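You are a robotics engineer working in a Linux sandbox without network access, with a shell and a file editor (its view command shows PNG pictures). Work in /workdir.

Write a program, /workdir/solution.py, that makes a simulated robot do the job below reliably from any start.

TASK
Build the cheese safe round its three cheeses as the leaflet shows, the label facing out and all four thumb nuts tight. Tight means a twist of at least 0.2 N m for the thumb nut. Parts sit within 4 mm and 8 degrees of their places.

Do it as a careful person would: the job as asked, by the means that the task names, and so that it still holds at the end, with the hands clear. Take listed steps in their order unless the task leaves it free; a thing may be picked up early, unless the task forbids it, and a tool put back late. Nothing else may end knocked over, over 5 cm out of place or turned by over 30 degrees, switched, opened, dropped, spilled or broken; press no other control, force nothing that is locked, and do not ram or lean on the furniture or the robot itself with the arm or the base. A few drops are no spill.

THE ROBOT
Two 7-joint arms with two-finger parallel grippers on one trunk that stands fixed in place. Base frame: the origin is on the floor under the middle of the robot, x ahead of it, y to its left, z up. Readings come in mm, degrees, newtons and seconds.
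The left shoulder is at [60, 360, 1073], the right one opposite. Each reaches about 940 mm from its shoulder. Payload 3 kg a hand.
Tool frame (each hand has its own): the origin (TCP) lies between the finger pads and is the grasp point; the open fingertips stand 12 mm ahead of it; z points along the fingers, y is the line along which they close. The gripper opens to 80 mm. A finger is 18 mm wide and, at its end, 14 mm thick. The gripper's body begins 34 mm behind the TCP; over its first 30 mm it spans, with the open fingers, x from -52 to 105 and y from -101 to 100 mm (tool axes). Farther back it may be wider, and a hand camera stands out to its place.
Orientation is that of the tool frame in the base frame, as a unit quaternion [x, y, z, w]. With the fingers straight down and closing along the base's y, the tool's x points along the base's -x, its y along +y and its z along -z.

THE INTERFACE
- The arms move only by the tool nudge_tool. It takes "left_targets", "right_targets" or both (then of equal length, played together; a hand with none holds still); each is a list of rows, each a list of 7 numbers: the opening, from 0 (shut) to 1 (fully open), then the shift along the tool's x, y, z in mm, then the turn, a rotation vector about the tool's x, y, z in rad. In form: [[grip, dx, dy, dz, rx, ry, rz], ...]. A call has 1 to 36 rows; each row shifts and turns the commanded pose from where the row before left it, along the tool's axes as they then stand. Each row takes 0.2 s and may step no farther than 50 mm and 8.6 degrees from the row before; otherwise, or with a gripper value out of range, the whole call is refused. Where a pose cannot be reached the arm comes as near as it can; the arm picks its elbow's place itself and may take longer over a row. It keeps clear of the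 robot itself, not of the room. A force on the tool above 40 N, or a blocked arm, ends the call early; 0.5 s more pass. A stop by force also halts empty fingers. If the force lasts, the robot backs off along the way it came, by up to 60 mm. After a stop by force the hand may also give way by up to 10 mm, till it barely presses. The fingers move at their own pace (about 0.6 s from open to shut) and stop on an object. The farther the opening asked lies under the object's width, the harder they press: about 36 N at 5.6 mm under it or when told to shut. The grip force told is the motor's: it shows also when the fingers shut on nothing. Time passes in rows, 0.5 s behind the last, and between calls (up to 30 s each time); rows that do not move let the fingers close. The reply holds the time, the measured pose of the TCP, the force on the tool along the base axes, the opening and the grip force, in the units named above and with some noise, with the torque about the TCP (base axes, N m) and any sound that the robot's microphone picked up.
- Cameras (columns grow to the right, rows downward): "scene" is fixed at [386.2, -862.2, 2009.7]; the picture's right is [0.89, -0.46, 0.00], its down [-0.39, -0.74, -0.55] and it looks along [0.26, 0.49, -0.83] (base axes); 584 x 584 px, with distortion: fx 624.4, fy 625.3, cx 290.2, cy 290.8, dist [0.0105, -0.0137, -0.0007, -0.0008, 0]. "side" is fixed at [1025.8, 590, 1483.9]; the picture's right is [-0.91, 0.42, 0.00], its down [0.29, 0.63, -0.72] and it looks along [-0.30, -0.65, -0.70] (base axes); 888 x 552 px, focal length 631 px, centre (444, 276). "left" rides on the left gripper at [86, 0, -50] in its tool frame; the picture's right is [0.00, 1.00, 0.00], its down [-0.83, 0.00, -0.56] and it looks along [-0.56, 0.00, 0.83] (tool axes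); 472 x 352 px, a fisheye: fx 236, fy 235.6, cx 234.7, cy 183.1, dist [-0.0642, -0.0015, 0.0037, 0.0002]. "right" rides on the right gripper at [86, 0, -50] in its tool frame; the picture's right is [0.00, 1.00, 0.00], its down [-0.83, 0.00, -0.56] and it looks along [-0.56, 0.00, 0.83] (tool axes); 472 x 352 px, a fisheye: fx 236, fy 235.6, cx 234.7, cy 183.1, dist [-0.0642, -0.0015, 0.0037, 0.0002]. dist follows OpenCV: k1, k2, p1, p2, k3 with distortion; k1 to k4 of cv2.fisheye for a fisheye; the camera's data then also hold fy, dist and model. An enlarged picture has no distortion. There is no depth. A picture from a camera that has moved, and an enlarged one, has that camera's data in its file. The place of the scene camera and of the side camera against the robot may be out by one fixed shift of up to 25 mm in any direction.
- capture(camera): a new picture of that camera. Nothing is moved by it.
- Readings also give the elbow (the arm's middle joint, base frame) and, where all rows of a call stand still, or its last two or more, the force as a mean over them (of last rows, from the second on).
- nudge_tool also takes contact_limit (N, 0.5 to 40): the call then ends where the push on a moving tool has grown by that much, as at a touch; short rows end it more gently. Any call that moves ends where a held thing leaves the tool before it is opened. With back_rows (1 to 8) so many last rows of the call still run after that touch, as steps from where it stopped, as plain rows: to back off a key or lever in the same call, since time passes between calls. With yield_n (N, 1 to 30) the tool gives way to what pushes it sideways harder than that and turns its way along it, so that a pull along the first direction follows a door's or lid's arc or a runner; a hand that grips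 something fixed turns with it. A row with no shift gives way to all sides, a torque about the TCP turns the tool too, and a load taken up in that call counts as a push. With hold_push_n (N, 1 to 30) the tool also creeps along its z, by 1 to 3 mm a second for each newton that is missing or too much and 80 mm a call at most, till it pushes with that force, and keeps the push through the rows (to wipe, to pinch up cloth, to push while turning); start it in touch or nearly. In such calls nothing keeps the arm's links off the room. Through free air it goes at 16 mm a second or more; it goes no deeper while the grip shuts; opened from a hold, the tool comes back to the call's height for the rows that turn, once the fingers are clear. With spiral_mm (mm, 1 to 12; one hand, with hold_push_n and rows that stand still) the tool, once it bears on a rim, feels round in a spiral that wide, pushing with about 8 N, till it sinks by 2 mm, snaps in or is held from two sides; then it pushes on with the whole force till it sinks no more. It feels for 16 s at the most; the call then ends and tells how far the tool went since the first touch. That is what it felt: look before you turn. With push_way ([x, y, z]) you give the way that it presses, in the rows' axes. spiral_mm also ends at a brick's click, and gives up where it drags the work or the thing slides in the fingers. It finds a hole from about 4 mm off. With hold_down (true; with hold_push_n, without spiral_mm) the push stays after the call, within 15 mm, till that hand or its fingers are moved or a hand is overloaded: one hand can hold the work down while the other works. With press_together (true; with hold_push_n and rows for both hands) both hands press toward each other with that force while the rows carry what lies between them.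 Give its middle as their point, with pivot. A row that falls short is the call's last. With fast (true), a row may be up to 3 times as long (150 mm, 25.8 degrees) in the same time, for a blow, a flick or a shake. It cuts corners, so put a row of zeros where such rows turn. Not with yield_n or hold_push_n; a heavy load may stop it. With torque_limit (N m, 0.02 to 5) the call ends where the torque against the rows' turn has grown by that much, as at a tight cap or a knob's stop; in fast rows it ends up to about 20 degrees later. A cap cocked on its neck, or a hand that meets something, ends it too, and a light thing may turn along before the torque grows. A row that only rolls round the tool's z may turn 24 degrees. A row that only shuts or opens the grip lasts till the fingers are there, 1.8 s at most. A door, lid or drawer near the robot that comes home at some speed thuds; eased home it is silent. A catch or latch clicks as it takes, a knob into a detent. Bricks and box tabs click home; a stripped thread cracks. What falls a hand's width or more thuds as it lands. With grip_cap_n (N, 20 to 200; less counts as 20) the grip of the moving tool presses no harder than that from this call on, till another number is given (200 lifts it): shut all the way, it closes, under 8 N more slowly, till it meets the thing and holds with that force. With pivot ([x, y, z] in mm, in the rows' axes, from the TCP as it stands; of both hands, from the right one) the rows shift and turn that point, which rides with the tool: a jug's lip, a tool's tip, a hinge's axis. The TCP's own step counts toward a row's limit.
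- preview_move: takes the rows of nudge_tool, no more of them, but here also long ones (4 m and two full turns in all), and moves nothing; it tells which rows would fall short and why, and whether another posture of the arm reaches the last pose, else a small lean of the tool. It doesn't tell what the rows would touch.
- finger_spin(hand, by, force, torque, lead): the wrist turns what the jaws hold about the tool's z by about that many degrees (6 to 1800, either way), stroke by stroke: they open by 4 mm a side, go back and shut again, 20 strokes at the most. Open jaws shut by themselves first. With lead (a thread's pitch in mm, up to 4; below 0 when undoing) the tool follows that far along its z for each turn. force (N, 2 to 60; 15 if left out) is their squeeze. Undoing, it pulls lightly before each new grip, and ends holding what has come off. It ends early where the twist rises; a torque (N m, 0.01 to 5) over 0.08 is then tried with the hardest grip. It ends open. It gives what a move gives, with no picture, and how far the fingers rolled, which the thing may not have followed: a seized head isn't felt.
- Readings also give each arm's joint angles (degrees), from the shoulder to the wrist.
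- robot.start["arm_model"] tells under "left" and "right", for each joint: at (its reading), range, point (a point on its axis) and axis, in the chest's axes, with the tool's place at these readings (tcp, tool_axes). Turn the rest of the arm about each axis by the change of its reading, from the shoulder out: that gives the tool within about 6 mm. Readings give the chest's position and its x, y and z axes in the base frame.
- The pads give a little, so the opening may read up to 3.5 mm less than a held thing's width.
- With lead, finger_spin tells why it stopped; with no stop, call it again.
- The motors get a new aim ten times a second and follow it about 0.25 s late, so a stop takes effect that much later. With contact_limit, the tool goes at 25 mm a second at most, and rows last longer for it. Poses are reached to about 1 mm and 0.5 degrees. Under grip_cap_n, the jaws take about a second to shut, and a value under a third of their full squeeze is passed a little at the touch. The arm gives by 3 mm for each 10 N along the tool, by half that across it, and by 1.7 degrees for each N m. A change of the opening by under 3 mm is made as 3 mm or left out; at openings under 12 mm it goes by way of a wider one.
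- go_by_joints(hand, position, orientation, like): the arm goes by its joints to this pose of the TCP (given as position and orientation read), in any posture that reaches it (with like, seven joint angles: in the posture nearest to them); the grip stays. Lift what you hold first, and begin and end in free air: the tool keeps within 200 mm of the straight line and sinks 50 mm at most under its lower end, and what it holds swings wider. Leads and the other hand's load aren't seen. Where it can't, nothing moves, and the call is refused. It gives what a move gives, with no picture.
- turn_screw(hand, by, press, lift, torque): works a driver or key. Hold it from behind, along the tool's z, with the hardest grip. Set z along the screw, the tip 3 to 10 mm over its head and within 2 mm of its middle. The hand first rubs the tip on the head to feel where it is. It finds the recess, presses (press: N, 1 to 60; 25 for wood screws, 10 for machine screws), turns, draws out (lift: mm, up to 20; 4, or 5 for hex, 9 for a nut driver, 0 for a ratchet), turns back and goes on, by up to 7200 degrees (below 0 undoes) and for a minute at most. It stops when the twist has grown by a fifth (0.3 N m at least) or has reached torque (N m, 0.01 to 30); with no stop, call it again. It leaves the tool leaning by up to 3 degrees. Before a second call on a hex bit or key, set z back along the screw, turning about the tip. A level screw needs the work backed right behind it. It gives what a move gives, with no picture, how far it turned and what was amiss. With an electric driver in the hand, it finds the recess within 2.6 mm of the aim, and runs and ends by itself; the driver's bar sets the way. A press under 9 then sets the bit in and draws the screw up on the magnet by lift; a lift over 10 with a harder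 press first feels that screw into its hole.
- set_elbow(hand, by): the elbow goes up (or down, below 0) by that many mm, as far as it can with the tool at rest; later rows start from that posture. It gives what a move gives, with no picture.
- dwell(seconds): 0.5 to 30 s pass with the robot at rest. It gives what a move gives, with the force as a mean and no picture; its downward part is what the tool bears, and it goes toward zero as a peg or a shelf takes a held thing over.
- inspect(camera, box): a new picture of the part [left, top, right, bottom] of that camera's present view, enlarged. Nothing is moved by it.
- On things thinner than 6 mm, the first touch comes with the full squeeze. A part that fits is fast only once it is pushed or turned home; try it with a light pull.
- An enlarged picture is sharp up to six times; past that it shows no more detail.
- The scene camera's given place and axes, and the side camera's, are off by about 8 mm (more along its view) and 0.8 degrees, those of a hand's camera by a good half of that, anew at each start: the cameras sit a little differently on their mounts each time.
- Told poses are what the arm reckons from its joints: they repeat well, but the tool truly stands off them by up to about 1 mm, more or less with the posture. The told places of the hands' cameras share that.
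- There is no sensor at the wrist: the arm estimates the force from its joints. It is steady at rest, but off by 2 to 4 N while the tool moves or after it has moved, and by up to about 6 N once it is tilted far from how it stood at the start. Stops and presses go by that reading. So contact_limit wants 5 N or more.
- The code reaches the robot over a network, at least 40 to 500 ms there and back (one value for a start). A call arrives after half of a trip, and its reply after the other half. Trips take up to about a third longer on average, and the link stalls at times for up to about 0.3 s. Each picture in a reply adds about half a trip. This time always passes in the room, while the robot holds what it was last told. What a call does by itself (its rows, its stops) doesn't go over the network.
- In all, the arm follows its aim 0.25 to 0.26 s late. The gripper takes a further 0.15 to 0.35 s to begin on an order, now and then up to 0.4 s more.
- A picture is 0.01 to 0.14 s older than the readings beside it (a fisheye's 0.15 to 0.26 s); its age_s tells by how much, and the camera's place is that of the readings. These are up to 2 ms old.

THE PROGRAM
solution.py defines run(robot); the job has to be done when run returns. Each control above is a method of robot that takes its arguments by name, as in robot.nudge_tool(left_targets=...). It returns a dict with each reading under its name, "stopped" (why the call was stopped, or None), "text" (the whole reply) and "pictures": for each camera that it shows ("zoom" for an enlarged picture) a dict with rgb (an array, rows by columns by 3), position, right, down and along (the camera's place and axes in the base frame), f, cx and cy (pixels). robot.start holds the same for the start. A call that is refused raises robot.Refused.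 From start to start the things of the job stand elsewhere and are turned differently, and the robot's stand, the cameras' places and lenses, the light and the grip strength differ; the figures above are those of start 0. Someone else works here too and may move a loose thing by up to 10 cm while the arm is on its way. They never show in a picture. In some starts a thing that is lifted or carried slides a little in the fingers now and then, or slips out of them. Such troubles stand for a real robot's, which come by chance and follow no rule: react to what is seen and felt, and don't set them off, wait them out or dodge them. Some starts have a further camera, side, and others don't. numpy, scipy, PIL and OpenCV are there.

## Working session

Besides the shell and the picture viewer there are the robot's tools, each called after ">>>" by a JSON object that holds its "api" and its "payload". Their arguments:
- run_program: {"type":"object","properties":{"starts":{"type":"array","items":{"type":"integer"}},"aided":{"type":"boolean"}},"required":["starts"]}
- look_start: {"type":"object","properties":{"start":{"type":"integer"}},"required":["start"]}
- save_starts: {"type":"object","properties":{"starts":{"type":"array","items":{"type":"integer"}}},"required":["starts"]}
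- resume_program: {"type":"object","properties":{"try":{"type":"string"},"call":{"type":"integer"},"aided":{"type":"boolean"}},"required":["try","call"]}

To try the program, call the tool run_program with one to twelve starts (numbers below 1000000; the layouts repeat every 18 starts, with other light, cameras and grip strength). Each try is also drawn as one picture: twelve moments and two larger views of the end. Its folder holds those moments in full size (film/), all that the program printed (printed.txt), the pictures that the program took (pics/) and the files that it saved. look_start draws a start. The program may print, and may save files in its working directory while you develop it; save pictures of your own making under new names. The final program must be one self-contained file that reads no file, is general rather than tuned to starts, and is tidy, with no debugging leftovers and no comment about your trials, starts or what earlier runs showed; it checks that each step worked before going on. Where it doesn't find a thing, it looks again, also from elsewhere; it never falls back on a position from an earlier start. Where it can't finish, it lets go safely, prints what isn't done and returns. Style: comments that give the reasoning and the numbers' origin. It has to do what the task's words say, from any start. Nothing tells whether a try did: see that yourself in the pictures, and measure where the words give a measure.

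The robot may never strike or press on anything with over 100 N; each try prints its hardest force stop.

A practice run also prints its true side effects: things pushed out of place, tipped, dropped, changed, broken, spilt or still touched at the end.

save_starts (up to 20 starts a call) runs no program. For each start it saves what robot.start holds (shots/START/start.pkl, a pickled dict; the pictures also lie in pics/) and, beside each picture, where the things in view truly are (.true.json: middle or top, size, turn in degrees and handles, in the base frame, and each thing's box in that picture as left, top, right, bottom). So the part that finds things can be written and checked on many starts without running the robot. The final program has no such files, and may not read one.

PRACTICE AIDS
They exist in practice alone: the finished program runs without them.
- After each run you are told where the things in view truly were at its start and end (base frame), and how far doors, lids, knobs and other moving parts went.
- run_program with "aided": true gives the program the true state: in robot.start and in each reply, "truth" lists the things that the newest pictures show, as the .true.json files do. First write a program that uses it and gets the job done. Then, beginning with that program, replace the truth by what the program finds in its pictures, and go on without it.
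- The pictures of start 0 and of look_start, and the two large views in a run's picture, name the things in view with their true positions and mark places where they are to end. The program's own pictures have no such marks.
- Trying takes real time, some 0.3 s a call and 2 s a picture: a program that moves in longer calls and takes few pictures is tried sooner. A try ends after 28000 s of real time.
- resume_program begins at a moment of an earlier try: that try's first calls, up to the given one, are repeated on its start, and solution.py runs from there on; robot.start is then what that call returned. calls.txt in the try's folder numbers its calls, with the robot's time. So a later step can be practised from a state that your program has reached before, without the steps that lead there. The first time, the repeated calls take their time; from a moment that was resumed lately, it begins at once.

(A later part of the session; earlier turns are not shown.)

```bash
cd /workdir/dev; cat routes.py finder.py
```

```text
# ----------------------------------------------------------------------------
# Routes for sliding and for carrying
# ----------------------------------------------------------------------------

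ROOM = ((200, -1100), (1300, 900))      # more than the hands can reach


def hand_and_load(opening, held=None):
    return np.vstack([hand_skin(opening)] + ([apply(held.pose, held.shape.skin)] if held else []))


def clearance(tool, opening, cloud, held=None):
    """How near the hand, and what it holds, come to the cloud's points (up to 25 mm)."""
    least = nearest_box(apply(inverse(tool), cloud), hand_boxes(opening), 25.0)
    if held:
        least = nearest_box(apply(inverse(tool @ held.pose), cloud), held.shape.bulk, least)
    return least


def table_clearance(tool, opening, held=None):
    return nearest_box(apply(tool, hand_and_load(opening, held)), TABLE_BLOCK, 25.0)


def room_map(things, area):
    """A function that tells how far points are, seen from above, from the things and from the area's border."""
    low, high = np.array(area)
    free = np.pad(np.ones((high - low) // 2, np.uint8), 1)

    def cells(points):
        index = ((points[..., :2] - low) / 2 + 1).astype(int).clip(0, np.array(free.shape) - 1)
        return index[..., 0], index[..., 1]

    free[cells(things)] = 0
    distances = 2 * cv2.distanceTransform(free, cv2.DIST_L2, 5)
    return lambda points: distances[cells(points)]


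def ticks_through(place, low, high):
    """Lattice lines 10 mm apart, in x and in y, that cover an area and cross at the place; and its index among them."""
    before = np.maximum(np.ceil((place[:2] - low) / 10), 0).astype(int)
    return [np.arange(p - 10 * n, max(p, end) + 10, 10) for p, n, end in zip(place, before, high)], tuple(before)


def cheapest_route(where, toll, first, goal_cost):
    """Search a lattice of three dimensions, in which a step costs its length by `where` times
    the toll. Returns `where` along the way from the node `first` to the best goal, or None."""
    number = np.arange(toll.size).reshape(toll.shape)
    nodes, links = np.argwhere(np.isfinite(toll)), []
    for move in lattice((-1, -1, -1), (1, 1, 1), 1)[:13].astype(int):   # the other 13 are their opposites
        inner = nodes[((nodes + move >= 0) & (nodes + move < toll.shape)).all(1)]
        a, b = tuple(inner.T), tuple((inner + move).T)
        cost = np.linalg.norm(where[a] - where[b], axis=1) * (toll[a] + toll[b]) / 2
        links.append(np.column_stack([number[a], number[b], cost])[np.isfinite(cost)])
    links = np.vstack(links)
    graph = coo_matrix((links[:, 2], links[:, :2].T.astype(int)), shape=(toll.size,) * 2)
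    cost, before = dijkstra(graph, directed=False, indices=number[first], return_predecessors=True)
    cost += goal_cost.ravel()
    route = [cost.argmin()]
    while before[route[-1]] >= 0:
        route.append(before[route[-1]])
    return where.reshape(toll.size, -1)[route[::-1]] if np.isfinite(cost.min()) else None


def slide_route(arm, tool, start, half, cloud, area, turns, goal_cost):
    """The poses of a board with these half sizes, slid from `start` by the hand at `tool`, on the cheapest
    way to a good goal; or None. goal_cost takes a function that carries a point of the board to all
    poses of the lattice, and their yaws. A degree of turn counts as 2 mm."""
    (xs, ys), first = ticks_through(start[:3, 3], *TABLE_AREA)
    x, y, yaws = np.meshgrid(xs, ys, yaw_of(start) + turns, indexing="ij")
    cos, sin = np.cos(np.radians(yaws)), np.sin(np.radians(yaws))

    def carried(point):
        return np.stack([x + cos * point[0] - sin * point[1], y + sin * point[0] + cos * point[1],
                         np.full(x.shape, TABLE + point[2])], -1)

    def room_for(points, room):
        return np.min([room(carried(point)) for point in points], 0)

    hold = inverse(start) @ tool
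    fingers = apply(hold, lattice((-9, -arm.opening / 2 - 22, 0), (9, arm.opening / 2 + 22, 0), 200))
    body = apply(hold, np.vstack([lattice((-35, -104, 0), (35, 104, 0), 35), lattice((70, 0, 0), (110, 0, 0), 20)]))
    outline = np.vstack([along_edges(rectangle(*half, 0), 12)[0], lattice((-half[0], -half[1], 0), (*half, 0), 300)])
    room = np.min([room_for(outline, room_map(cloud, area)),
                   room_for(fingers, room_map(cloud[cloud[:, 2] > tool[2, 3] - 15], TABLE_AREA)),
                   room_for(body, room_map(cloud[cloud[:, 2] > tool[2, 3] + 28], ROOM)) - 14], 0)
    places = carried(hold[:3, 3])
    twist = arm.easy_yaw(tool[:3, 3]) + arm.twist(tool) + turns - arm.easy_yaw(places)
    possible = (room > 3) & (arm.spare_reach(places) > 6) & (np.abs(twist) < 145)
    toll = np.where(possible, 1 + 150 / room.clip(3) ** 2, np.inf)
    first += (np.abs(turns).argmin(),)
    toll[first] = 1
    route = cheapest_route(np.stack([x, y, 2 * yaws], -1), toll, first,
                           np.where(room > 8, goal_cost(carried, yaws), np.inf))
    return None if route is None else [placed(*node[:2], TABLE, node[2] / 2) for node in route]


def least_heights(body, xs, ys, stages, cloud):
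    """How high the TCP has to be at each place and in each stage of its turn for the body's
    points to pass 4 mm over the table, and 8 mm over or 10 mm beside all that stands on it."""
    low = np.array([xs[0], ys[0]]) - 350
    grid = np.stack(np.meshgrid(np.arange(low[0], xs[-1] + 350, 5), np.arange(low[1], ys[-1] + 350, 5),
                                indexing="ij"), -1)
    skyline = (TABLE + 4) * ((grid > TABLE_BLOCK[0, 0, :2]) & (grid < TABLE_BLOCK[0, 1, :2])).all(-1)
    cells = np.rint((cloud[:, :2] - low) / 5).astype(int).clip(0, np.array(skyline.shape) - 1)
    np.maximum.at(skyline, tuple(cells.T), cloud[:, 2] + 8)
    skyline = cv2.dilate(skyline, cv2.getStructuringElement(cv2.MORPH_ELLIPSE, (5, 5)))
    width = skyline.shape[1]
    nodes = (70 + 2 * np.arange(len(xs)))[:, None, None] * width + (70 + 2 * np.arange(len(ys)))[:, None]
    heights = []
    for angles in stages:
        points = apply(tool_pose(0, 0, 0, *angles), body)
        points = points[np.argsort(points[:, 2])]
        offsets, lowest = np.unique(np.rint(points[:, :2] / 5).astype(int) @ (width, 1), return_index=True)
        heights.append((skyline.ravel()[nodes + offsets] - points[lowest, 2]).max(-1))
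    return np.stack(heights, -1)


def carry_route(arm, goal, cloud):
    """Poses that keep the load low, over bare table and away from its edge, so that a slip does least harm."""
    part, start, end = arm.held, arm.stance(arm.aim), arm.stance(goal)
    stages = np.linspace(start[3:], end[3:], int(np.linalg.norm(end[3:] - start[3:]) / 7.9) + 2)
    (xs, ys), first = ticks_through(start, np.minimum(start, end)[:2] - 120, np.maximum(start, end)[:2] + 120)
    floor = min(start[2], end[2])
    x, y, stage = np.meshgrid(xs, ys, np.arange(len(stages)), indexing="ij")
    z = np.maximum(least_heights(hand_and_load(arm.opening, part), xs, ys, stages, cloud), floor)
    places, tools = np.stack([x, y, z], -1), [tool_pose(0, 0, 0, *angles) for angles in stages]
    load = places + [apply(tool @ part.pose, part.shape.middle) for tool in tools]
    spare = np.stack([arm.spare_reach(places[:, :, i], tool[:3, 2]) for i, tool in enumerate(tools)], -1)
    # A falling part can hit what is within its own size; from 110 mm inside the edge it rarely leaves the table.
    size = np.linalg.norm(part.shape.high)
    toll = (1 + (z - floor) / 20 + 3 * (1 - room_map(cloud, ROOM)(load) / size).clip(0)
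            + (TABLE_AREA[0][0] + 110 - load[..., 0]).clip(0) / 20
            + 30 * ((spare < 8) | (np.abs(stages[:, 0] - arm.easy_yaw(places)) > 150)))
    goal_cost = np.full(toll.shape, np.inf)
    goal_cost[np.abs(xs - end[0]).argmin(), np.abs(ys - end[1]).argmin(), -1] = 0
    route = cheapest_route(np.concatenate([places, 8.0 * stage[..., None]], -1), toll, (*first, 0), goal_cost)
    route[-1, :2] = end[:2]
    route[[0, -1], 2] = np.maximum(route[[0, -1], 2], (start[2], end[2]))
    # It rises early: dropped right beside an obstacle, a tall part would topple onto it.
    way = np.r_[0, np.linalg.norm(np.diff(route[:, :2], axis=0), axis=1).cumsum()]
    ahead = way - way[:, None]
    route[:, 2] = np.where((ahead > -21) & (ahead < 21 + 0.6 * part.shape.high[2]), route[:, 2], 0).max(1)
    return [tool_pose(*node[:3], *stages[round(node[3] / 8)]) for node in [*route[:-1:2], route[-1]]] + [goal]


# ----------------------------------------------------------------------------
# Finding parts whose places are not known
# ----------------------------------------------------------------------------

# Tone and its spread for each material, measured against the table's tone in
# the same camera, which cancels that camera's colour cast and brightness.
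COLOURS = {
    "table": ((0.0, 0.0, 0.0), (0.07, 0.07, 0.9)),
    "wood": ((0.35, -0.19, -0.03), (0.07, 0.1, 0.4)),
    "pale wood": ((0.27, -0.07, 0.36), (0.08, 0.09, 0.4)),
    "cream": ((0.14, 0.11, 0.47), (0.08, 0.08, 0.35)),
    "blue": ((-0.15, 0.31, 0.0), (0.13, 0.15, 0.5)),
    "brass": ((0.32, -0.85, 0.0), (0.2, 0.4, 0.9)),
    "white": ((0.12, 0.19, 0.62), (0.09, 0.1, 0.3)),
    "grey": ((0.11, 0.21, -0.05), (0.07, 0.08, 0.3)),
    "orange": ((0.45, -0.36, 0.26), (0.09, 0.11, 0.3)),
    "dark": ((0.11, 0.24, -0.6), (0.08, 0.1, 0.35)),
}


def tone(rgb):
    """Red against green, blue against green, and green, as logarithms."""
    red, green, blue = np.moveaxis(np.log(rgb + 4), -1, 0)
    return np.stack([red - green, blue - green, green], -1)


def learn_table_tone(view):
    """The table's tone is the commonest one where the table lies in the picture."""
    seen = apply(inverse(view.eye()), lattice((*TABLE_AREA[0], TABLE), (*TABLE_AREA[1], TABLE), 12))
    tones = tone(view.colours(to_pixels(view.lens, seen[view.shows(seen)])[None])[0])
    alike = np.linalg.norm(tones[:, None, :2] - tones[None, ::10, :2], axis=2) < 0.04
    view.camera.table_tone = np.median(tones[alike[:, alike.sum(0).argmax()]], 0)


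def likeness(view, rgb, colour):
    middle, width = COLOURS[colour]
    # In a bright picture the colour's red may lie beyond what the sensor can show.
    red, blue, green = view.camera.table_tone + middle
    expected = tone(np.minimum(np.exp(green + np.array([red, 0, blue])) - 4, 245))
    return np.exp(-0.5 * (((tone(rgb) - expected) / width) ** 2).sum(-1))


class Overhead:
    """All views laid onto one level plane. What lies in that plane agrees
    between them; what lies above or below it smears."""

    def __init__(self, views, height, low, high, pitch, colour):
        xs, ys = np.arange(low[0], high[0], pitch), np.arange(low[1], high[1], pitch)
        self.grid = np.stack(np.meshgrid(xs, ys, height, indexing="ij"), -1)[:, :, 0]
        size = self.grid.shape[:2]
        total, self.colour, self.edges = np.full(size, 1e-9), np.zeros(size), np.zeros((8, *size))
        for view in views:
            seen = apply(inverse(view.eye()), self.grid.reshape(-1, 3))
            pixels = to_pixels(view.lens, seen).reshape(*size, 2)
            distance = np.linalg.norm(seen, axis=1).reshape(size)
            # Near and steep views count most.
            weight = view.usable(pixels) * (seen[:, 2].reshape(size) > 5) * (view.eye()[2, 3] - height) / distance ** 4
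            weight *= view.lens["f"] * 1e6
            if weight.max() <= 0:
                continue
            rgb = view.colours(pixels)
            shades = cv2.GaussianBlur(np.log(rgb + 15), (0, 0), 0.7)
            by_x, by_y = np.gradient(shades, axis=(0, 1))
            for k, angle in enumerate(np.arange(8) * np.pi / 8):
                across = np.linalg.norm(by_x * np.cos(angle) + by_y * np.sin(angle), axis=2)
                along = np.linalg.norm(by_y * np.cos(angle) - by_x * np.sin(angle), axis=2)
                strength = np.maximum(across - along, 0)
                self.edges[k] += weight * cv2.dilate(strength / (strength + 0.06), np.ones((2, 2)))
            self.colour += weight * np.sqrt(likeness(view, rgb, colour))
            total += weight
        self.colour, self.edges = (self.colour / total) ** 2, self.edges / total


def top_face(shape, attitude):
    """Height, inner points, rim points and rim headings of the face that a part shows from above."""
    height = shape.top + attitude[2, 3] if tilt_of(attitude) < 1 else apply(attitude, shape.hull)[:, 2].max()
    if shape.is_round:
        headings = np.arange(24) * np.pi / 12
        rim = shape.high[0] * np.column_stack([np.cos(headings), np.sin(headings)])
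        return height, np.vstack([0.7 * rim, 0.35 * rim[::2]]), rim, headings
    points, directions = shape.seen_from(1000 * attitude[2, :3])
    points, directions = apply(attitude, points), directions @ attitude[:3, :3].T
    inner = apply(attitude, skin_of(grown(shape.boxes, -2.0), 4.0))
    inner = inner[np.abs(inner[:, 2] + 2 - height) < 0.5, :2]
    inner = inner[np.linalg.norm(inner, axis=1) >= shape.bore]
    level = np.flatnonzero((np.abs(points[:, 2] - height) < 0.5) & (np.abs(directions[:, 2]) < 0.1))
    level = level[::1 + len(level) // 120]
    headings = np.arctan2(directions[level, 1], directions[level, 0]) + np.pi / 2
    return height, inner[np.linspace(0, len(inner) - 1, 41).astype(int)], points[level, :2], headings


def candidates(views, shape, low, high, count, attitude=np.eye(4)):
    """Likely poses within an area, with their scores, best first: the part's colour inside
    its top face, edges along that face's rim, and other colours round it and in its bore."""
    height, inner, rim, headings = top_face(shape, attitude)
    half = np.abs(rim).max(0)
    radius, pitch = np.linalg.norm(half), 3.0 if half.min() > 30 else 2.0
    ring = along_edges(rectangle(*(half + 7), 0), half.sum() / 8)[0][:, :2]
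    border = int((radius + 12) / pitch) + 1
    plane = Overhead(views, TABLE + height, np.subtract(low, border * pitch), np.add(high, border * pitch),
                     pitch, shape.colour)
    width = plane.colour.shape[1]
    colour, edges = plane.colour.ravel(), plane.edges.reshape(8, -1)
    core = 2 * int(half.min() / pitch) + 1
    cells = np.argwhere(cv2.blur(plane.colour, (core, core))[border:-border, border:-border] > 0.15) + border
    cells = cells @ (width, 1)
    yaws = [0.0] if shape.is_round else np.arange(0, shape.period, min(np.degrees(2 * pitch / radius), 10))
    hollow = 1 - colour[cells] if shape.bore else 1.0

    def at(points, yaw, among):
        return among[:, None] + np.rint(points @ turn("z", yaw)[:2, :2].T / pitch).astype(int) @ (width, 1)

    scores = np.zeros((len(yaws), len(cells)))
    for row, yaw in zip(scores, yaws):
        filled = hollow * colour[at(inner, yaw, cells)].mean(1) * (1 - 0.8 * colour[at(ring, yaw, cells)].mean(1))
        best = np.argsort(-filled)[:1500]
        bins = np.rint((headings + np.radians(yaw)) * 8 / np.pi).astype(int) % 8
        row[best] = filled[best] * edges[bins, at(rim, yaw, cells[best])].mean(1) ** 2
    found, places = [], plane.grid.reshape(-1, 3)[cells, :2]
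    while len(found) < count and scores.size and scores.max() > 0.003:
        row, column = np.unravel_index(scores.argmax(), scores.shape)
        pose = placed(*places[column], TABLE, yaws[row])
        found.append((pose @ attitude, scores[row, column]))
        scores[:, (np.abs((places - places[column]) @ pose[:2, :2]) < 0.8 * half + 8).all(1)] = 0
    return found


def nearest_turn(pose, yaw, period):
    """The same placing of a part that repeats every `period` degrees, turned as near to `yaw` as it can be."""
    return pose @ turn("z", period * round(wrap(yaw - yaw_of(pose)) / period))


def sighting(view, part):
    """The edges of a board in the view of a camera that may sit far off its told place."""
    best, best_support = None, 0.72
    # A camera that sits higher or lower sees the board smaller or larger.
    for lift in (0, -6, 6, -12, 12, -18, 18):
        for pose, _ in candidates([view], part.shape, part.place[:2] - 50, part.place[:2] + 50, 1, shift(z=lift)):
            seen = Part(part.kind, nearest_turn(pose, yaw_of(part.pose), 180))
            found = fit([view], {seen: UNBOUND}, reach=6, widths=FROM_AFAR)[seen]
            if found > best_support:
                best, best_support = traces_of([view], [seen], [], 0.6)[0], found
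                best.part = part
        if best_support > 0.86:
            break
    return best


def calibrate(traces):
    """Find how the cameras sit on the hands from sightings of the base and the
    roof. Returns the sightings that agree with each other."""
    traces = list(traces)
    while traces:
        priors = {t.part: (t.part.pose, STANDING) for t in traces}
        for window in (300, 30, 3):
            for trace in traces:
                trace.window = window
            solve(traces, priors, calibrate=True)
        worst = max(traces, key=lambda t: np.linalg.norm(t.view.error[:3, 3]))
        if np.linalg.norm(worst.view.error[:3, 3]) < 1.0:    # the arm itself errs by up to 1 mm
            break
        traces.remove(worst)
    return traces


def best_views(part, views, count=3):
    """The views that show the part largest."""
    def size(view):
        seen = apply(view.seen_pose(part), part.shape.skin[::5])
        return (view.shows(seen) * view.lens["f"] ** 0.5 / np.linalg.norm(seen, axis=1) ** 2).sum()
    return sorted(views, key=size)[-count:]


def overlaps(part, others):
    """Does it take up room that others have? The box round a turned body has empty corners, 0.3 radii deep;
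    the lie of a toppled part is known to about 4 mm."""
    shape = part.shape
    depth = 1 + 0.3 * shape.high[0] if shape.is_round else 4.0 if part.has_fallen else 2.5
    for other in others:
        points = np.vstack([other.shape.hull if other.shape.is_round else other.shape.skin, other.shape.bulk.mean(1)])
        points = apply(inverse(part.pose) @ other.pose, points)
        if other.kind != "stand" and nearest_box(points, shape.bulk, 1.0) < -depth:
            return True
    return False


def ground_at(place, others):
    """The height of the highest flat thing at a place."""
    heights = [TABLE]
    for other in others:
        spot = apply(inverse(other.pose), place)[:2]
        heights += [other.place[2] + (STAND_FLOOR if other.kind == "stand" else high[2])
                    for low, high in other.shape.boxes if ((low[:2] < spot) & (spot < high[:2])).all()]
    return max(heights)


def make_out(guess, views, others):
    """Fit a part in each way in which it may rest about there: level, or propped up by something. Returns
    the best fit and its support. A loose fit finds edges more easily, so it has to be better by a margin."""
    shape, yaw, ground = guess.shape, yaw_of(guess.pose), ground_at(guess.middle, others)
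    if shape.is_round:
        level = [np.eye(4), turn("x", 180)]
        propped = [np.eye(4)] + [turn("z", heading) @ turn("x", 100) for heading in range(0, 360, 30)]
    else:
        # A post's grooves and a short panel's length are easily mistaken by a quarter turn.
        quarters = 4 if shape.bore else 2 if guess.has_fallen and guess.kind == "short panel" else 1
        level = [turn("z", 90 * quarter) @ turn("x", 90 * guess.has_fallen) for quarter in range(quarters)]
        propped = [turn(axis, degrees) @ lie for lie in level[:2] for axis in "xy" for degrees in (-20, -8, 8, 20)]
    # Over the base, a part may also have dropped into its seat or be caught on the rods.
    seats = TABLE + np.array([FLOOR, EAVES, ROD_TOP - 6, ROD_TOP]) if max(ground, guess.place[2]) > TABLE + 15 else []
    fits = []
    for attitudes, heights, sigma, margin in ((level, {TABLE, ground, *seats}, STANDING, 0),
                                              (propped, {TABLE, ground}, PROPPED, 0.08)):
        for attitude, height in product(attitudes, heights):
            part = Part(guess.kind, placed(*guess.middle[:2], height, yaw) @ shape.resting(attitude), shape=shape)
            support = fit(views, {part: sigma}, others, 8 if shape.is_round else 14, FROM_AFAR)[part]
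            if apply(part.pose, shape.hull)[:, 2].min() > TABLE - 6 and not overlaps(part, others):
                fits.append((part, support - margin))
    return max(fits, key=lambda found: found[1], default=(guess, 0.0))


def likely_places(part, views, area, others):
    """Where a missing part may be, standing or toppled, likeliest first."""
    kind = part.kind
    ways = [(SHAPES[kind], np.eye(4))]
    if kind in TOPPLED:
        ways.append((TOPPLED[kind], TOPPLED[kind].resting(turn("x", 90))))
    heights = {0, 16, 16 * min(round((part.place[2] - TABLE) / 16), 10)}    # no higher than the rods
    found = [(Part(kind, pose, shape=shape), score) for (shape, attitude), height in product(ways, heights)
             for pose, score in candidates(views, shape, *area, 7, raised(attitude, height))]
    if not part.has_fallen:     # right below, in its slot or seat, it hardly stands out
        found.append((Part(kind, placed(*part.place, yaw_of(part.pose))), 0.2))
    tried = [other for other in others if other.kind == kind]
    for guess, _ in sorted(found, key=lambda pair: -pair[1])[:24]:
        if not any(np.linalg.norm((guess.middle - other.middle)[:2]) < 10 and guess.has_fallen == other.has_fallen
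                   for other in tried):
            tried.append(guess)
            guess, support = make_out(guess, best_views(guess, views), others)
            if support > 0.4:
                yield guess


def oriented(found, last, views):
    """The outline tells neither a part's front nor a toppled part's top. It has
    turned as little as can be since its last pose, and has toppled over its foot."""
    pose = found.pose
    if found.shape not in TOPPLED.values():
        return nearest_turn(pose, yaw_of(last), found.shape.period)
    ends = [pose, pose @ shift(z=found.shape.high[2]) @ turn("y", 180)]
    if found.kind == "labelled panel":
        for end in ends:
            if sum(shows_label(view, Part(found.kind, end)) for view in views) > len(views) / 2:
                return end
        # Face down, it rests on its knob, which raises the stile to the label's right by 4 degrees.
        if 0.03 < abs(pose[2, 0]) < 0.1:
            return max(ends, key=lambda end: end[2, 0] * end[2, 1])
    return max(ends, key=lambda end: end[:3, 2] @ (found.middle - last[:3, 3] + 100 * last[:3, 2]))
```

```bash
cd /workdir/dev; cat vision.py
```

```text
# ----------------------------------------------------------------------------
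# Pictures, and fitting the parts' edges to them
# ----------------------------------------------------------------------------

def nominal_mount():
    """The hand camera's frame (right, down, along) in the tool frame."""
    c, s = np.cos(np.radians(34.2)), np.sin(np.radians(34.2))
    return frame((86, 0, -50), np.array([[0, 1, 0], [-c, 0, -s], [-s, 0, c]]).T)


def spread(x, y, z, rx, ry, rz):
    """Standard deviations of a step, given in mm and degrees."""
    return np.r_[x, y, z, np.radians([rx, ry, rz])]


# How far a pose may be from the guess. A standing thing is free in its plane;
# a held one can sink and swing between the pads (tool axes).
STANDING = spread(10, 10, 0.3, 0.1, 0.1, 10)
STANDING_ROUND = spread(10, 10, 0.3, 0.1, 0.1, 0.01)
PROPPED = spread(10, 10, 6, 6, 6, 10)
GRIPPED = spread(0.4, 0.5, 4, 0.4, 5, 0.4)
SWUNG = spread(0.1, 0.5, 0.1, 0.4, 5, 0.4)
SEATED = spread(3, 3, 3, 1, 1, 3)
GRIPPED_ROUND = spread(2, 0.7, 3, 0.5, 3, 0.01)
SUNK = spread(0.01, 0.7, 3, 0.01, 0.01, 0.01)   # of a nut the fingers leave too little in view to tell more
ACROSS_PADS = spread(0.01, 0.7, 0.01, 0.8, 0.01, 0.5)
IN_SOCKET = spread(3, 3, 0.5, 0.1, 0.1, 2)
HELD_OUT = spread(10, 1.5, 6, 0.7, 5, 0.7)      # a panel in the other hand, in its own axes
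UNBOUND = spread(20, 20, 10, 2, 2, 10)
MOUNT_ERROR = spread(5, 5, 5, 0.6, 0.6, 0.6)        # as the robot's description gives it
ARM_ERROR = spread(0.3, 0.3, 0.3, 0.06, 0.06, 0.06)  # told against true pose, view by view


def told_pose(picture):
    return frame(picture["position"], np.column_stack([picture["right"], picture["down"], picture["along"]]))


class Camera:
    def __init__(self, hand, picture, tool):
        self.hand = hand
        self.lens = {key: value for key, value in picture.items() if key != "rgb"}
        self.told_mount = inverse(tool) @ told_pose(picture)
        self.mount = nominal_mount()    # the true one, once calibrated
        self.table_tone = None      # the table's colour in it, as a white balance


def to_pixels(lens, points):
    """Project points that are given in the camera's frame."""
    x, y, z = points.T
    if lens.get("model") == "fisheye":
        radius = np.maximum(np.hypot(x, y), 1e-9)
        angle = np.minimum(np.arctan2(radius, z), 1.6)
        scale = angle * np.polyval(np.r_[np.array(lens["dist"])[::-1], 1.0], angle ** 2) / radius
    else:
        scale = 1 / np.maximum(z, 1e-3)
    return np.column_stack([lens["cx"] + lens["f"] * scale * x,
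                            lens["cy"] + lens.get("fy", lens["f"]) * scale * y])


def blocked(eye, points, boxes):
    """Which lines of sight from the eye to the points pass through one of the boxes?"""
    if not len(boxes) or not len(points):
        return np.zeros(len(points), bool)
    rays = points - eye
    rays = np.where(np.abs(rays) < 1e-9, 1e-9, rays)[:, None]
    a, b = (boxes[:, 0] - eye) / rays, (boxes[:, 1] - eye) / rays
    enter, leave = np.minimum(a, b).max(2), np.maximum(a, b).min(2)
    return ((enter < leave) & (enter < 1) & (leave > 0)).any(1)


def grown(boxes, by):
    return boxes + np.array([[-by], [by]])


class View:
    """One picture of a hand camera. The arm creeps by half a millimetre after
    a move, so the tool's pose is taken from the picture's own data."""

    def __init__(self, picture, camera, opening):
        self.lens = {key: value for key, value in picture.items() if key != "rgb"}
        self.rgb = cv2.GaussianBlur(picture["rgb"].astype(np.float32), (0, 0), 0.7)
        self.camera, self.tool = camera, told_pose(picture) @ inverse(camera.told_mount)
        self.error = np.eye(4)      # how far the tool truly stood off its told pose
        boxes = hand_boxes(opening)
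        self.fingers = grown(np.r_[boxes[:1], boxes[6:]], 1.0)

    def eye(self):
        return self.tool @ self.error @ self.camera.mount

    def seen_pose(self, part):
        """The part's pose in the camera's frame."""
        if part.hand == self.camera.hand:
            return inverse(self.camera.mount) @ part.pose
        return inverse(self.eye()) @ part.pose

    def shows(self, points):
        """Which points (camera frame) lie in the picture and clear of the hand?"""
        pixels = to_pixels(self.lens, points)
        height, width = self.rgb.shape[:2]
        good = (points[:, 2] > 5) & (pixels > 3).all(1) & (pixels < (width - 4, height - 4)).all(1)
        # The lens gives a round picture, 60 degrees to each side.
        good &= points[:, 2] > np.cos(np.radians(57)) * np.linalg.norm(points, axis=1)
        mount = self.camera.mount
        good[good] = ~blocked(mount[:3, 3], apply(mount, points[good]), self.fingers)
        return good

    def usable(self, pixels):
        """Which pixels show the room rather than the hand or the lens's black corners?"""
        mask = np.zeros(self.rgb.shape[:2], np.uint8)
        mask[3:-3, 3:-3] = 1
        if self.lens.get("model") == "fisheye":
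            rows, columns = np.indices(mask.shape)
            mask &= np.hypot(columns - self.lens["cx"], rows - self.lens["cy"]) < 0.93 * self.lens["f"]
        for low, high in self.fingers:
            seen = apply(inverse(self.camera.mount), lattice(low, high, 12))
            outline = to_pixels(self.lens, seen[seen[:, 2] > 8]).astype(np.int32)
            cv2.fillConvexPoly(mask, cv2.convexHull(outline), 0)
        pixels = pixels.astype(np.float32)
        return cv2.remap(mask, pixels[..., 0], pixels[..., 1], cv2.INTER_NEAREST)

    def colours(self, pixels):
        pixels = np.asarray(pixels, np.float32)
        return cv2.remap(self.rgb, pixels[..., 0], pixels[..., 1], cv2.INTER_LINEAR,
                         borderMode=cv2.BORDER_REPLICATE)


def step_jacobian(points, gradients):
    """How gradient . point changes with a small step of the points' frame."""
    return np.hstack([gradients, np.cross(points, gradients)])


class Trace:
    """The edge points of one part that one view can show, and how strong an
    edge the picture has at each distance across them."""

    def __init__(self, view, part, others, reach):
        self.view, self.part = view, part
        pose = view.seen_pose(part)
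        eye = inverse(pose)[:3, 3]
        points, directions = part.shape.seen_from(eye)
        keep = view.shows(apply(pose, points))
        keep[keep] = ~blocked(eye, points[keep], grown(part.shape.boxes, -0.35))
        for other in others:
            if other is not part and keep.any():
                into = inverse(view.seen_pose(other))
                keep[keep] = ~blocked(into[:3, 3], apply(into @ pose, points[keep]), other.shape.bulk)
        rays = points - eye
        keep &= np.linalg.norm(np.cross(rays, directions), axis=1) > 0.2 * np.linalg.norm(rays, axis=1)
        self.points, directions = points[keep], directions[keep]
        self.count = len(self.points)
        if not self.count:
            return
        seen = apply(pose, self.points)
        self.pixels = to_pixels(view.lens, seen)
        tangents = to_pixels(view.lens, apply(pose, self.points + 0.1 * directions)) - self.pixels
        tangents /= np.linalg.norm(tangents, axis=1)[:, None]
        self.normals = tangents[:, ::-1] * (1, -1)
        self.scale = view.lens["f"] / np.linalg.norm(seen, axis=1)      # pixels per mm
        width = int(min(reach * np.median(self.scale), 90)) + 3
        self.pitch = 0.5 if width < 25 else 1.0
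        offsets = np.arange(-width, width + 0.1, self.pitch)
        across = self.pixels[:, None] + offsets[None, :, None] * self.normals[:, None]
        profile = sum(view.colours(across + k * tangents[:, None]) for k in (-1.5, 0, 1.5)) / 3
        # Contrast per pixel against the brightness there, so that shade and exposure don't count.
        change = np.linalg.norm(profile[:, 2:] - profile[:, :-2], axis=2) / (2 * self.pitch)
        self.strength = change / (np.linalg.norm(profile[:, 1:-1], axis=2) + 30)
        self.offsets = offsets[1:-1]

    def pick_edges(self, reach):
        """Take the likeliest edge within about `reach` mm of each point."""
        s, rows = self.strength, np.arange(self.count)
        peak = np.zeros_like(s)
        peak[:, 1:-1] = (s[:, 1:-1] >= s[:, 2:]) & (s[:, 1:-1] > s[:, :-2])
        self.window = np.maximum(reach * self.scale, 1.5)
        nearness = np.exp(-(self.offsets / self.window[:, None]) ** 2)
        best = np.argmax(peak * np.sqrt(s) * nearness, 1).clip(1, s.shape[1] - 2)
        before, at, after = s[rows, best - 1], s[rows, best], s[rows, best + 1]
        offset = self.offsets[best] + 0.5 * self.pitch * (before - after) / np.minimum(before - 2 * at + after, -1e-9)
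        self.weight = peak[rows, best] * np.clip((at - 0.008) / 0.03, 0, 1)
        self.found = self.pixels + offset.clip(-99, 99)[:, None] * self.normals

    def linearise(self):
        """Misfit in pixels, and its change with steps of the part, the mount and the tool."""
        view, part = self.view, self.part
        pose = view.seen_pose(part)
        seen = apply(pose, self.points)
        pixels = to_pixels(view.lens, seen)
        gradients = np.column_stack([((to_pixels(view.lens, seen + 0.01 * axis) - pixels) * self.normals).sum(1)
                                     for axis in np.eye(3)]) / 0.01
        mount = view.camera.mount
        in_tool = step_jacobian(apply(mount, seen), gradients @ mount[:3, :3].T)
        if part.hand == view.camera.hand:
            by_part, by_tool = in_tool, 0 * in_tool
        else:
            into = inverse(step_axes(part, part.pose)) @ part.pose @ inverse(pose)
            by_part, by_tool = step_jacobian(apply(into, seen), gradients @ into[:3, :3].T), -in_tool
        misfit = ((pixels - self.found) * self.normals).sum(1)
        return misfit, by_part, -step_jacobian(seen, gradients), by_tool


def step_axes(part, pose):
    """Steps of a held part are taken in the tool's axes, those of others in level axes that turn with them."""
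    return np.eye(4) if part.hand else placed(*apply(pose, part.shape.middle)[:2], pose[2, 3], yaw_of(pose))


def stepped(part, pose, step):
    axes = step_axes(part, pose)
    return axes @ from_step(step) @ inverse(axes) @ pose


def solve(traces, priors, calibrate=False):
    """Robust least squares over the parts' poses, each view's arm error and,
    on request, the cameras' mounts. priors: {part: (guess, spread)}."""
    views = list(dict.fromkeys(t.view for t in traces))
    cameras = list(dict.fromkeys(v.camera for v in views)) if calibrate else []
    from_several_places = any(gap(view.tool, views[0].tool)[0] > 3 for view in views)
    unknowns = list(priors) + (views if from_several_places else []) + cameras
    slot = {u: slice(6 * i, 6 * i + 6) for i, u in enumerate(unknowns)}
    for _ in range(4):
        normal, right = np.zeros((6 * len(unknowns),) * 2), np.zeros(6 * len(unknowns))
        for unknown, s in slot.items():
            if unknown in priors:
                guess, sigma = priors[unknown]
                axes = step_axes(unknown, guess)
                off = inverse(axes) @ unknown.pose @ inverse(guess) @ axes
            elif unknown in views:
                off, sigma = unknown.error, ARM_ERROR
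            else:
                off, sigma = inverse(nominal_mount()) @ unknown.mount, MOUNT_ERROR
            normal[s, s] += np.diag(sigma ** -2)
            right[s] -= to_step(off) / sigma ** 2
        for trace in traces:
            misfit, *jacobians = trace.linearise()
            # Neighbouring points share their errors, so each counts as rather uncertain.
            noise = np.hypot(0.5, 0.4 * trace.scale)
            weight = trace.weight / (noise ** 2 * (1 + (2.5 * misfit / trace.window) ** 2) ** 2)
            blocks = [(slot[u], j) for u, j in zip((trace.part, trace.view.camera, trace.view), jacobians) if u in slot]
            for s, j in blocks:
                right[s] -= j.T @ (weight * misfit)
                for t, k in blocks:
                    normal[s, t] += j.T @ (weight[:, None] * k)
        step = np.linalg.solve(normal, right)
        for unknown, s in slot.items():
            if unknown in priors:
                unknown.pose = stepped(unknown, unknown.pose, step[s])
            elif unknown in views:
                unknown.error = unknown.error @ from_step(step[s])
            else:
                unknown.mount = unknown.mount @ from_step(step[s])


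def traces_of(views, parts, others, reach):
    traces = [Trace(view, part, others, 2 * reach) for view in views for part in parts]
    traces = [t for t in traces if t.count >= 8]
    for trace in traces:
        trace.pick_edges(reach)
    return traces


def snap(part, views, others, sigma, reach):
    """Try a grid of steps in the part's three freest directions and take the
    one that lays most of its edges on edges of the pictures."""
    traces = traces_of(views, [part], others, reach)
    if not traces:
        return
    by_part = [t.linearise()[1] for t in traces]
    motion = np.sqrt(np.mean(np.vstack([j / t.scale[:, None] for j, t in zip(by_part, traces)]) ** 2, 0))
    free = np.argsort(-motion * sigma)[:3]
    limit = np.minimum(0.7 * reach / np.maximum(motion[free], 1e-9), 2.5 * sigma[free])
    counts = np.clip(np.ceil(9 * limit * motion[free] / (0.7 * reach)), 0, 9).astype(int)
    grid = np.stack(np.meshgrid(*[np.linspace(-m, m, 2 * n + 1) for m, n in zip(limit, counts)]), -1).reshape(-1, 3)
    score, total = np.zeros(len(grid)), 0
    for trace, jacobian in zip(traces, by_part):
        some = slice(None, None, 1 + trace.count // 250)
        blur = max(1, int(0.1 * reach * np.median(trace.scale) / trace.pitch))
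        strength = trace.strength[some] / (trace.strength[some] + 0.04)
        strength = cv2.blur(cv2.dilate(strength, np.ones((1, 2 * (blur // 2) + 1))), (2 * blur + 1, 1))
        index = (grid @ jacobian[some][:, free].T - trace.offsets[0]) / trace.pitch
        index = np.rint(index).astype(int).clip(0, strength.shape[1] - 1)
        score += strength[np.arange(len(strength)), index].sum(1)
        total += len(strength)
    step = np.zeros(6)
    step[free] = grid[np.argmax(score / total - 0.01 * ((grid / limit) ** 2).sum(1))]
    part.pose = stepped(part, part.pose, step)


def support(traces, part):
    """The share of the part's visible edge points that lie on an edge of the pictures."""
    hits = [t.weight * (np.abs(t.linearise()[0]) < np.maximum(0.5 * t.scale, 0.7)) for t in traces if t.part is part]
    return float(np.mean(np.concatenate(hits))) if hits else 0.0


FROM_AFAR = (3, 2, 1.2, 0.8, 0.6)   # mm within which edges are taken, round by round, after a rough guess


def fit(views, freedoms, others=(), reach=6.0, widths=(1.5, 0.8, 0.6)):
    """Fit parts ({part: spread}) that lie within `reach` mm of their poses. Returns each part's support."""
    others = list(dict.fromkeys([*others, *freedoms]))
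    priors = {part: (part.pose, sigma) for part, sigma in freedoms.items()}
    for part, sigma in freedoms.items():
        for width in (reach, reach / 3):
            if width >= 2:
                snap(part, views, others, sigma, width)
    for width in widths:
        traces = traces_of(views, freedoms, others, width)
        solve(traces, priors)
    return {part: support(traces, part) for part in freedoms}


def fit_held(view, part, sigma, others):
    """Fit a part in the fingers. It may have sunk and swung since the last look, so several
    guesses are tried; the one that it hasn't moved wins a close call. Returns the support."""
    last, best, most = part.pose, part.pose, 0.0
    for swing in (0, -2, 2, -4, 4, -6, 6, -9, 9) if sigma[4] > 0.01 else (0,):
        for sink in np.arange(0, 15, 3.5) if sigma[2] > 1 else (0,):
            part.pose = shift(z=sink) @ turn("y", swing) @ last
            found = fit([view], {part: sigma}, others, reach=0, widths=(2.5, 1.2, 0.6))[part]
            if found > most + 0.02:
                best, most = part.pose, found
        if most > 0.93:
            break
    part.pose = best
    return most


class EndFace:
    """A panel held by its top rail shows the camera little but one end face, as a narrow
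    strip. Edge fitting can't tell there how it has sunk or swung. The shades along
    the strip's middle can: they give the angles of its foot, the rail's joint and its top."""

    PITCH = 0.05
    ANGLES = np.arange(3.0, 58.0, PITCH)    # from the tool's z, towards the fingers

    def __init__(self, view, panel):
        self.eye, self.pose = view.camera.mount[:3, 3], panel.pose
        self.end = panel.shape.high[0] * np.sign(panel.pose[0, 0])
        eye, angles = apply(inverse(panel.pose), self.eye), np.radians(self.ANGLES)
        rays = np.column_stack([-np.sin(angles), 0 * angles, np.cos(angles)]) @ panel.pose[:3, :3]
        to_end = (self.end - eye[0]) / rays[:, 0]
        lengths = np.maximum(np.where(to_end > 0, to_end, np.inf).clip(0, 190), (PANEL_HEIGHT - eye[2]) / rays[:, 2])
        middle = (eye + rays * lengths[:, None]) * (1, 0, 1)
        pixels = np.array([to_pixels(view.lens, apply(view.seen_pose(panel), middle + (0, y, 0)))
                           for y in np.linspace(-1.2, 1.2, 9)])
        self.shade = np.log(view.colours(pixels).mean(0) + 15)
        self.slope = gaussian_filter1d(self.shade, 3, axis=0, order=1) / self.PITCH

    def angle(self, pose, height):
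        x, _, z = apply(pose, (self.end, 0, height)) - self.eye
        return np.degrees(np.arctan2(-x, z))

    def foot(self):
        """Walk down the plain stile to the first change of shade by 15 % that lasts
        for 0.8 degrees. The lower rail's joint, just before it, is half as wide."""
        start = np.searchsorted(self.ANGLES, self.angle(self.pose, 0) + 11)
        for i in range(start, 20, -1):
            plain = np.median(self.shade[i + 6:i + 50], axis=0)
            if np.linalg.norm(self.shade[i - 16:i] - plain, axis=1).min() > 0.15:
                near = slice(i - 6, i + 8)
                return self.ANGLES[near][np.linalg.norm(self.slope[near], axis=1).argmax()]
        return None

    def measured_pose(self):
        """For each sink the foot's angle gives the swing; the right sink lays the top and the joint on lines."""
        foot = self.foot()
        if foot is None:
            return None
        lines = gaussian_filter1d(np.linalg.norm(self.slope, axis=1), 4)
        best, most = None, 0.0
        for sink in np.arange(-6, 16, 0.1):
            swings = np.array([-15, -5, 0, 5, 15])
            feet = [self.angle(shift(z=sink) @ turn("y", swing) @ self.pose, 0) for swing in swings]
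            pose = shift(z=sink) @ turn("y", np.interp(-foot, -np.array(feet), swings)) @ self.pose
            score = np.sqrt(np.interp([self.angle(pose, PANEL_HEIGHT), self.angle(pose, RAIL)], self.ANGLES, lines)).sum()
            if score > most:
                best, most = pose, score
        return best

    def moved_since(self, earlier):
        """By how many degrees the top and the joint have moved in the picture; the foot may be hidden."""
        low, high = np.searchsorted(self.ANGLES, [self.angle(self.pose, RAIL) - 1.5, self.angle(self.pose, PANEL_HEIGHT) + 1.5])
        shifts = np.arange(-60, 61)
        return self.PITCH * abs(shifts[np.argmax([(earlier.slope[low:high] * np.roll(self.slope, n, 0)[low:high]).sum() for n in shifts])])


def shows_label(view, panel):
    """The label, 60 mm long, is white on the blue top rail. So on its
    face the rail's middle is at least half as red again as its ends."""
    pose = view.seen_pose(panel)
    side = np.sign(inverse(pose)[1, 3])
    middle, ends = (view.colours(to_pixels(view.lens, apply(pose, points))[None])[0, :, 0].mean()
                    for xs in (range(-24, 25, 3), (-46, -42, -38, 38, 42, 46))
                    for points in [[(x, 3 * side, RAIL + z) for x in xs for z in (4, 7, 10)]])
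    return middle > 1.5 * ends


def label_side(view, panel):
    """The sign of y on the panel's labelled face."""
    return np.sign(inverse(view.seen_pose(panel))[1, 3]) * (1 if shows_label(view, panel) else -1)
```

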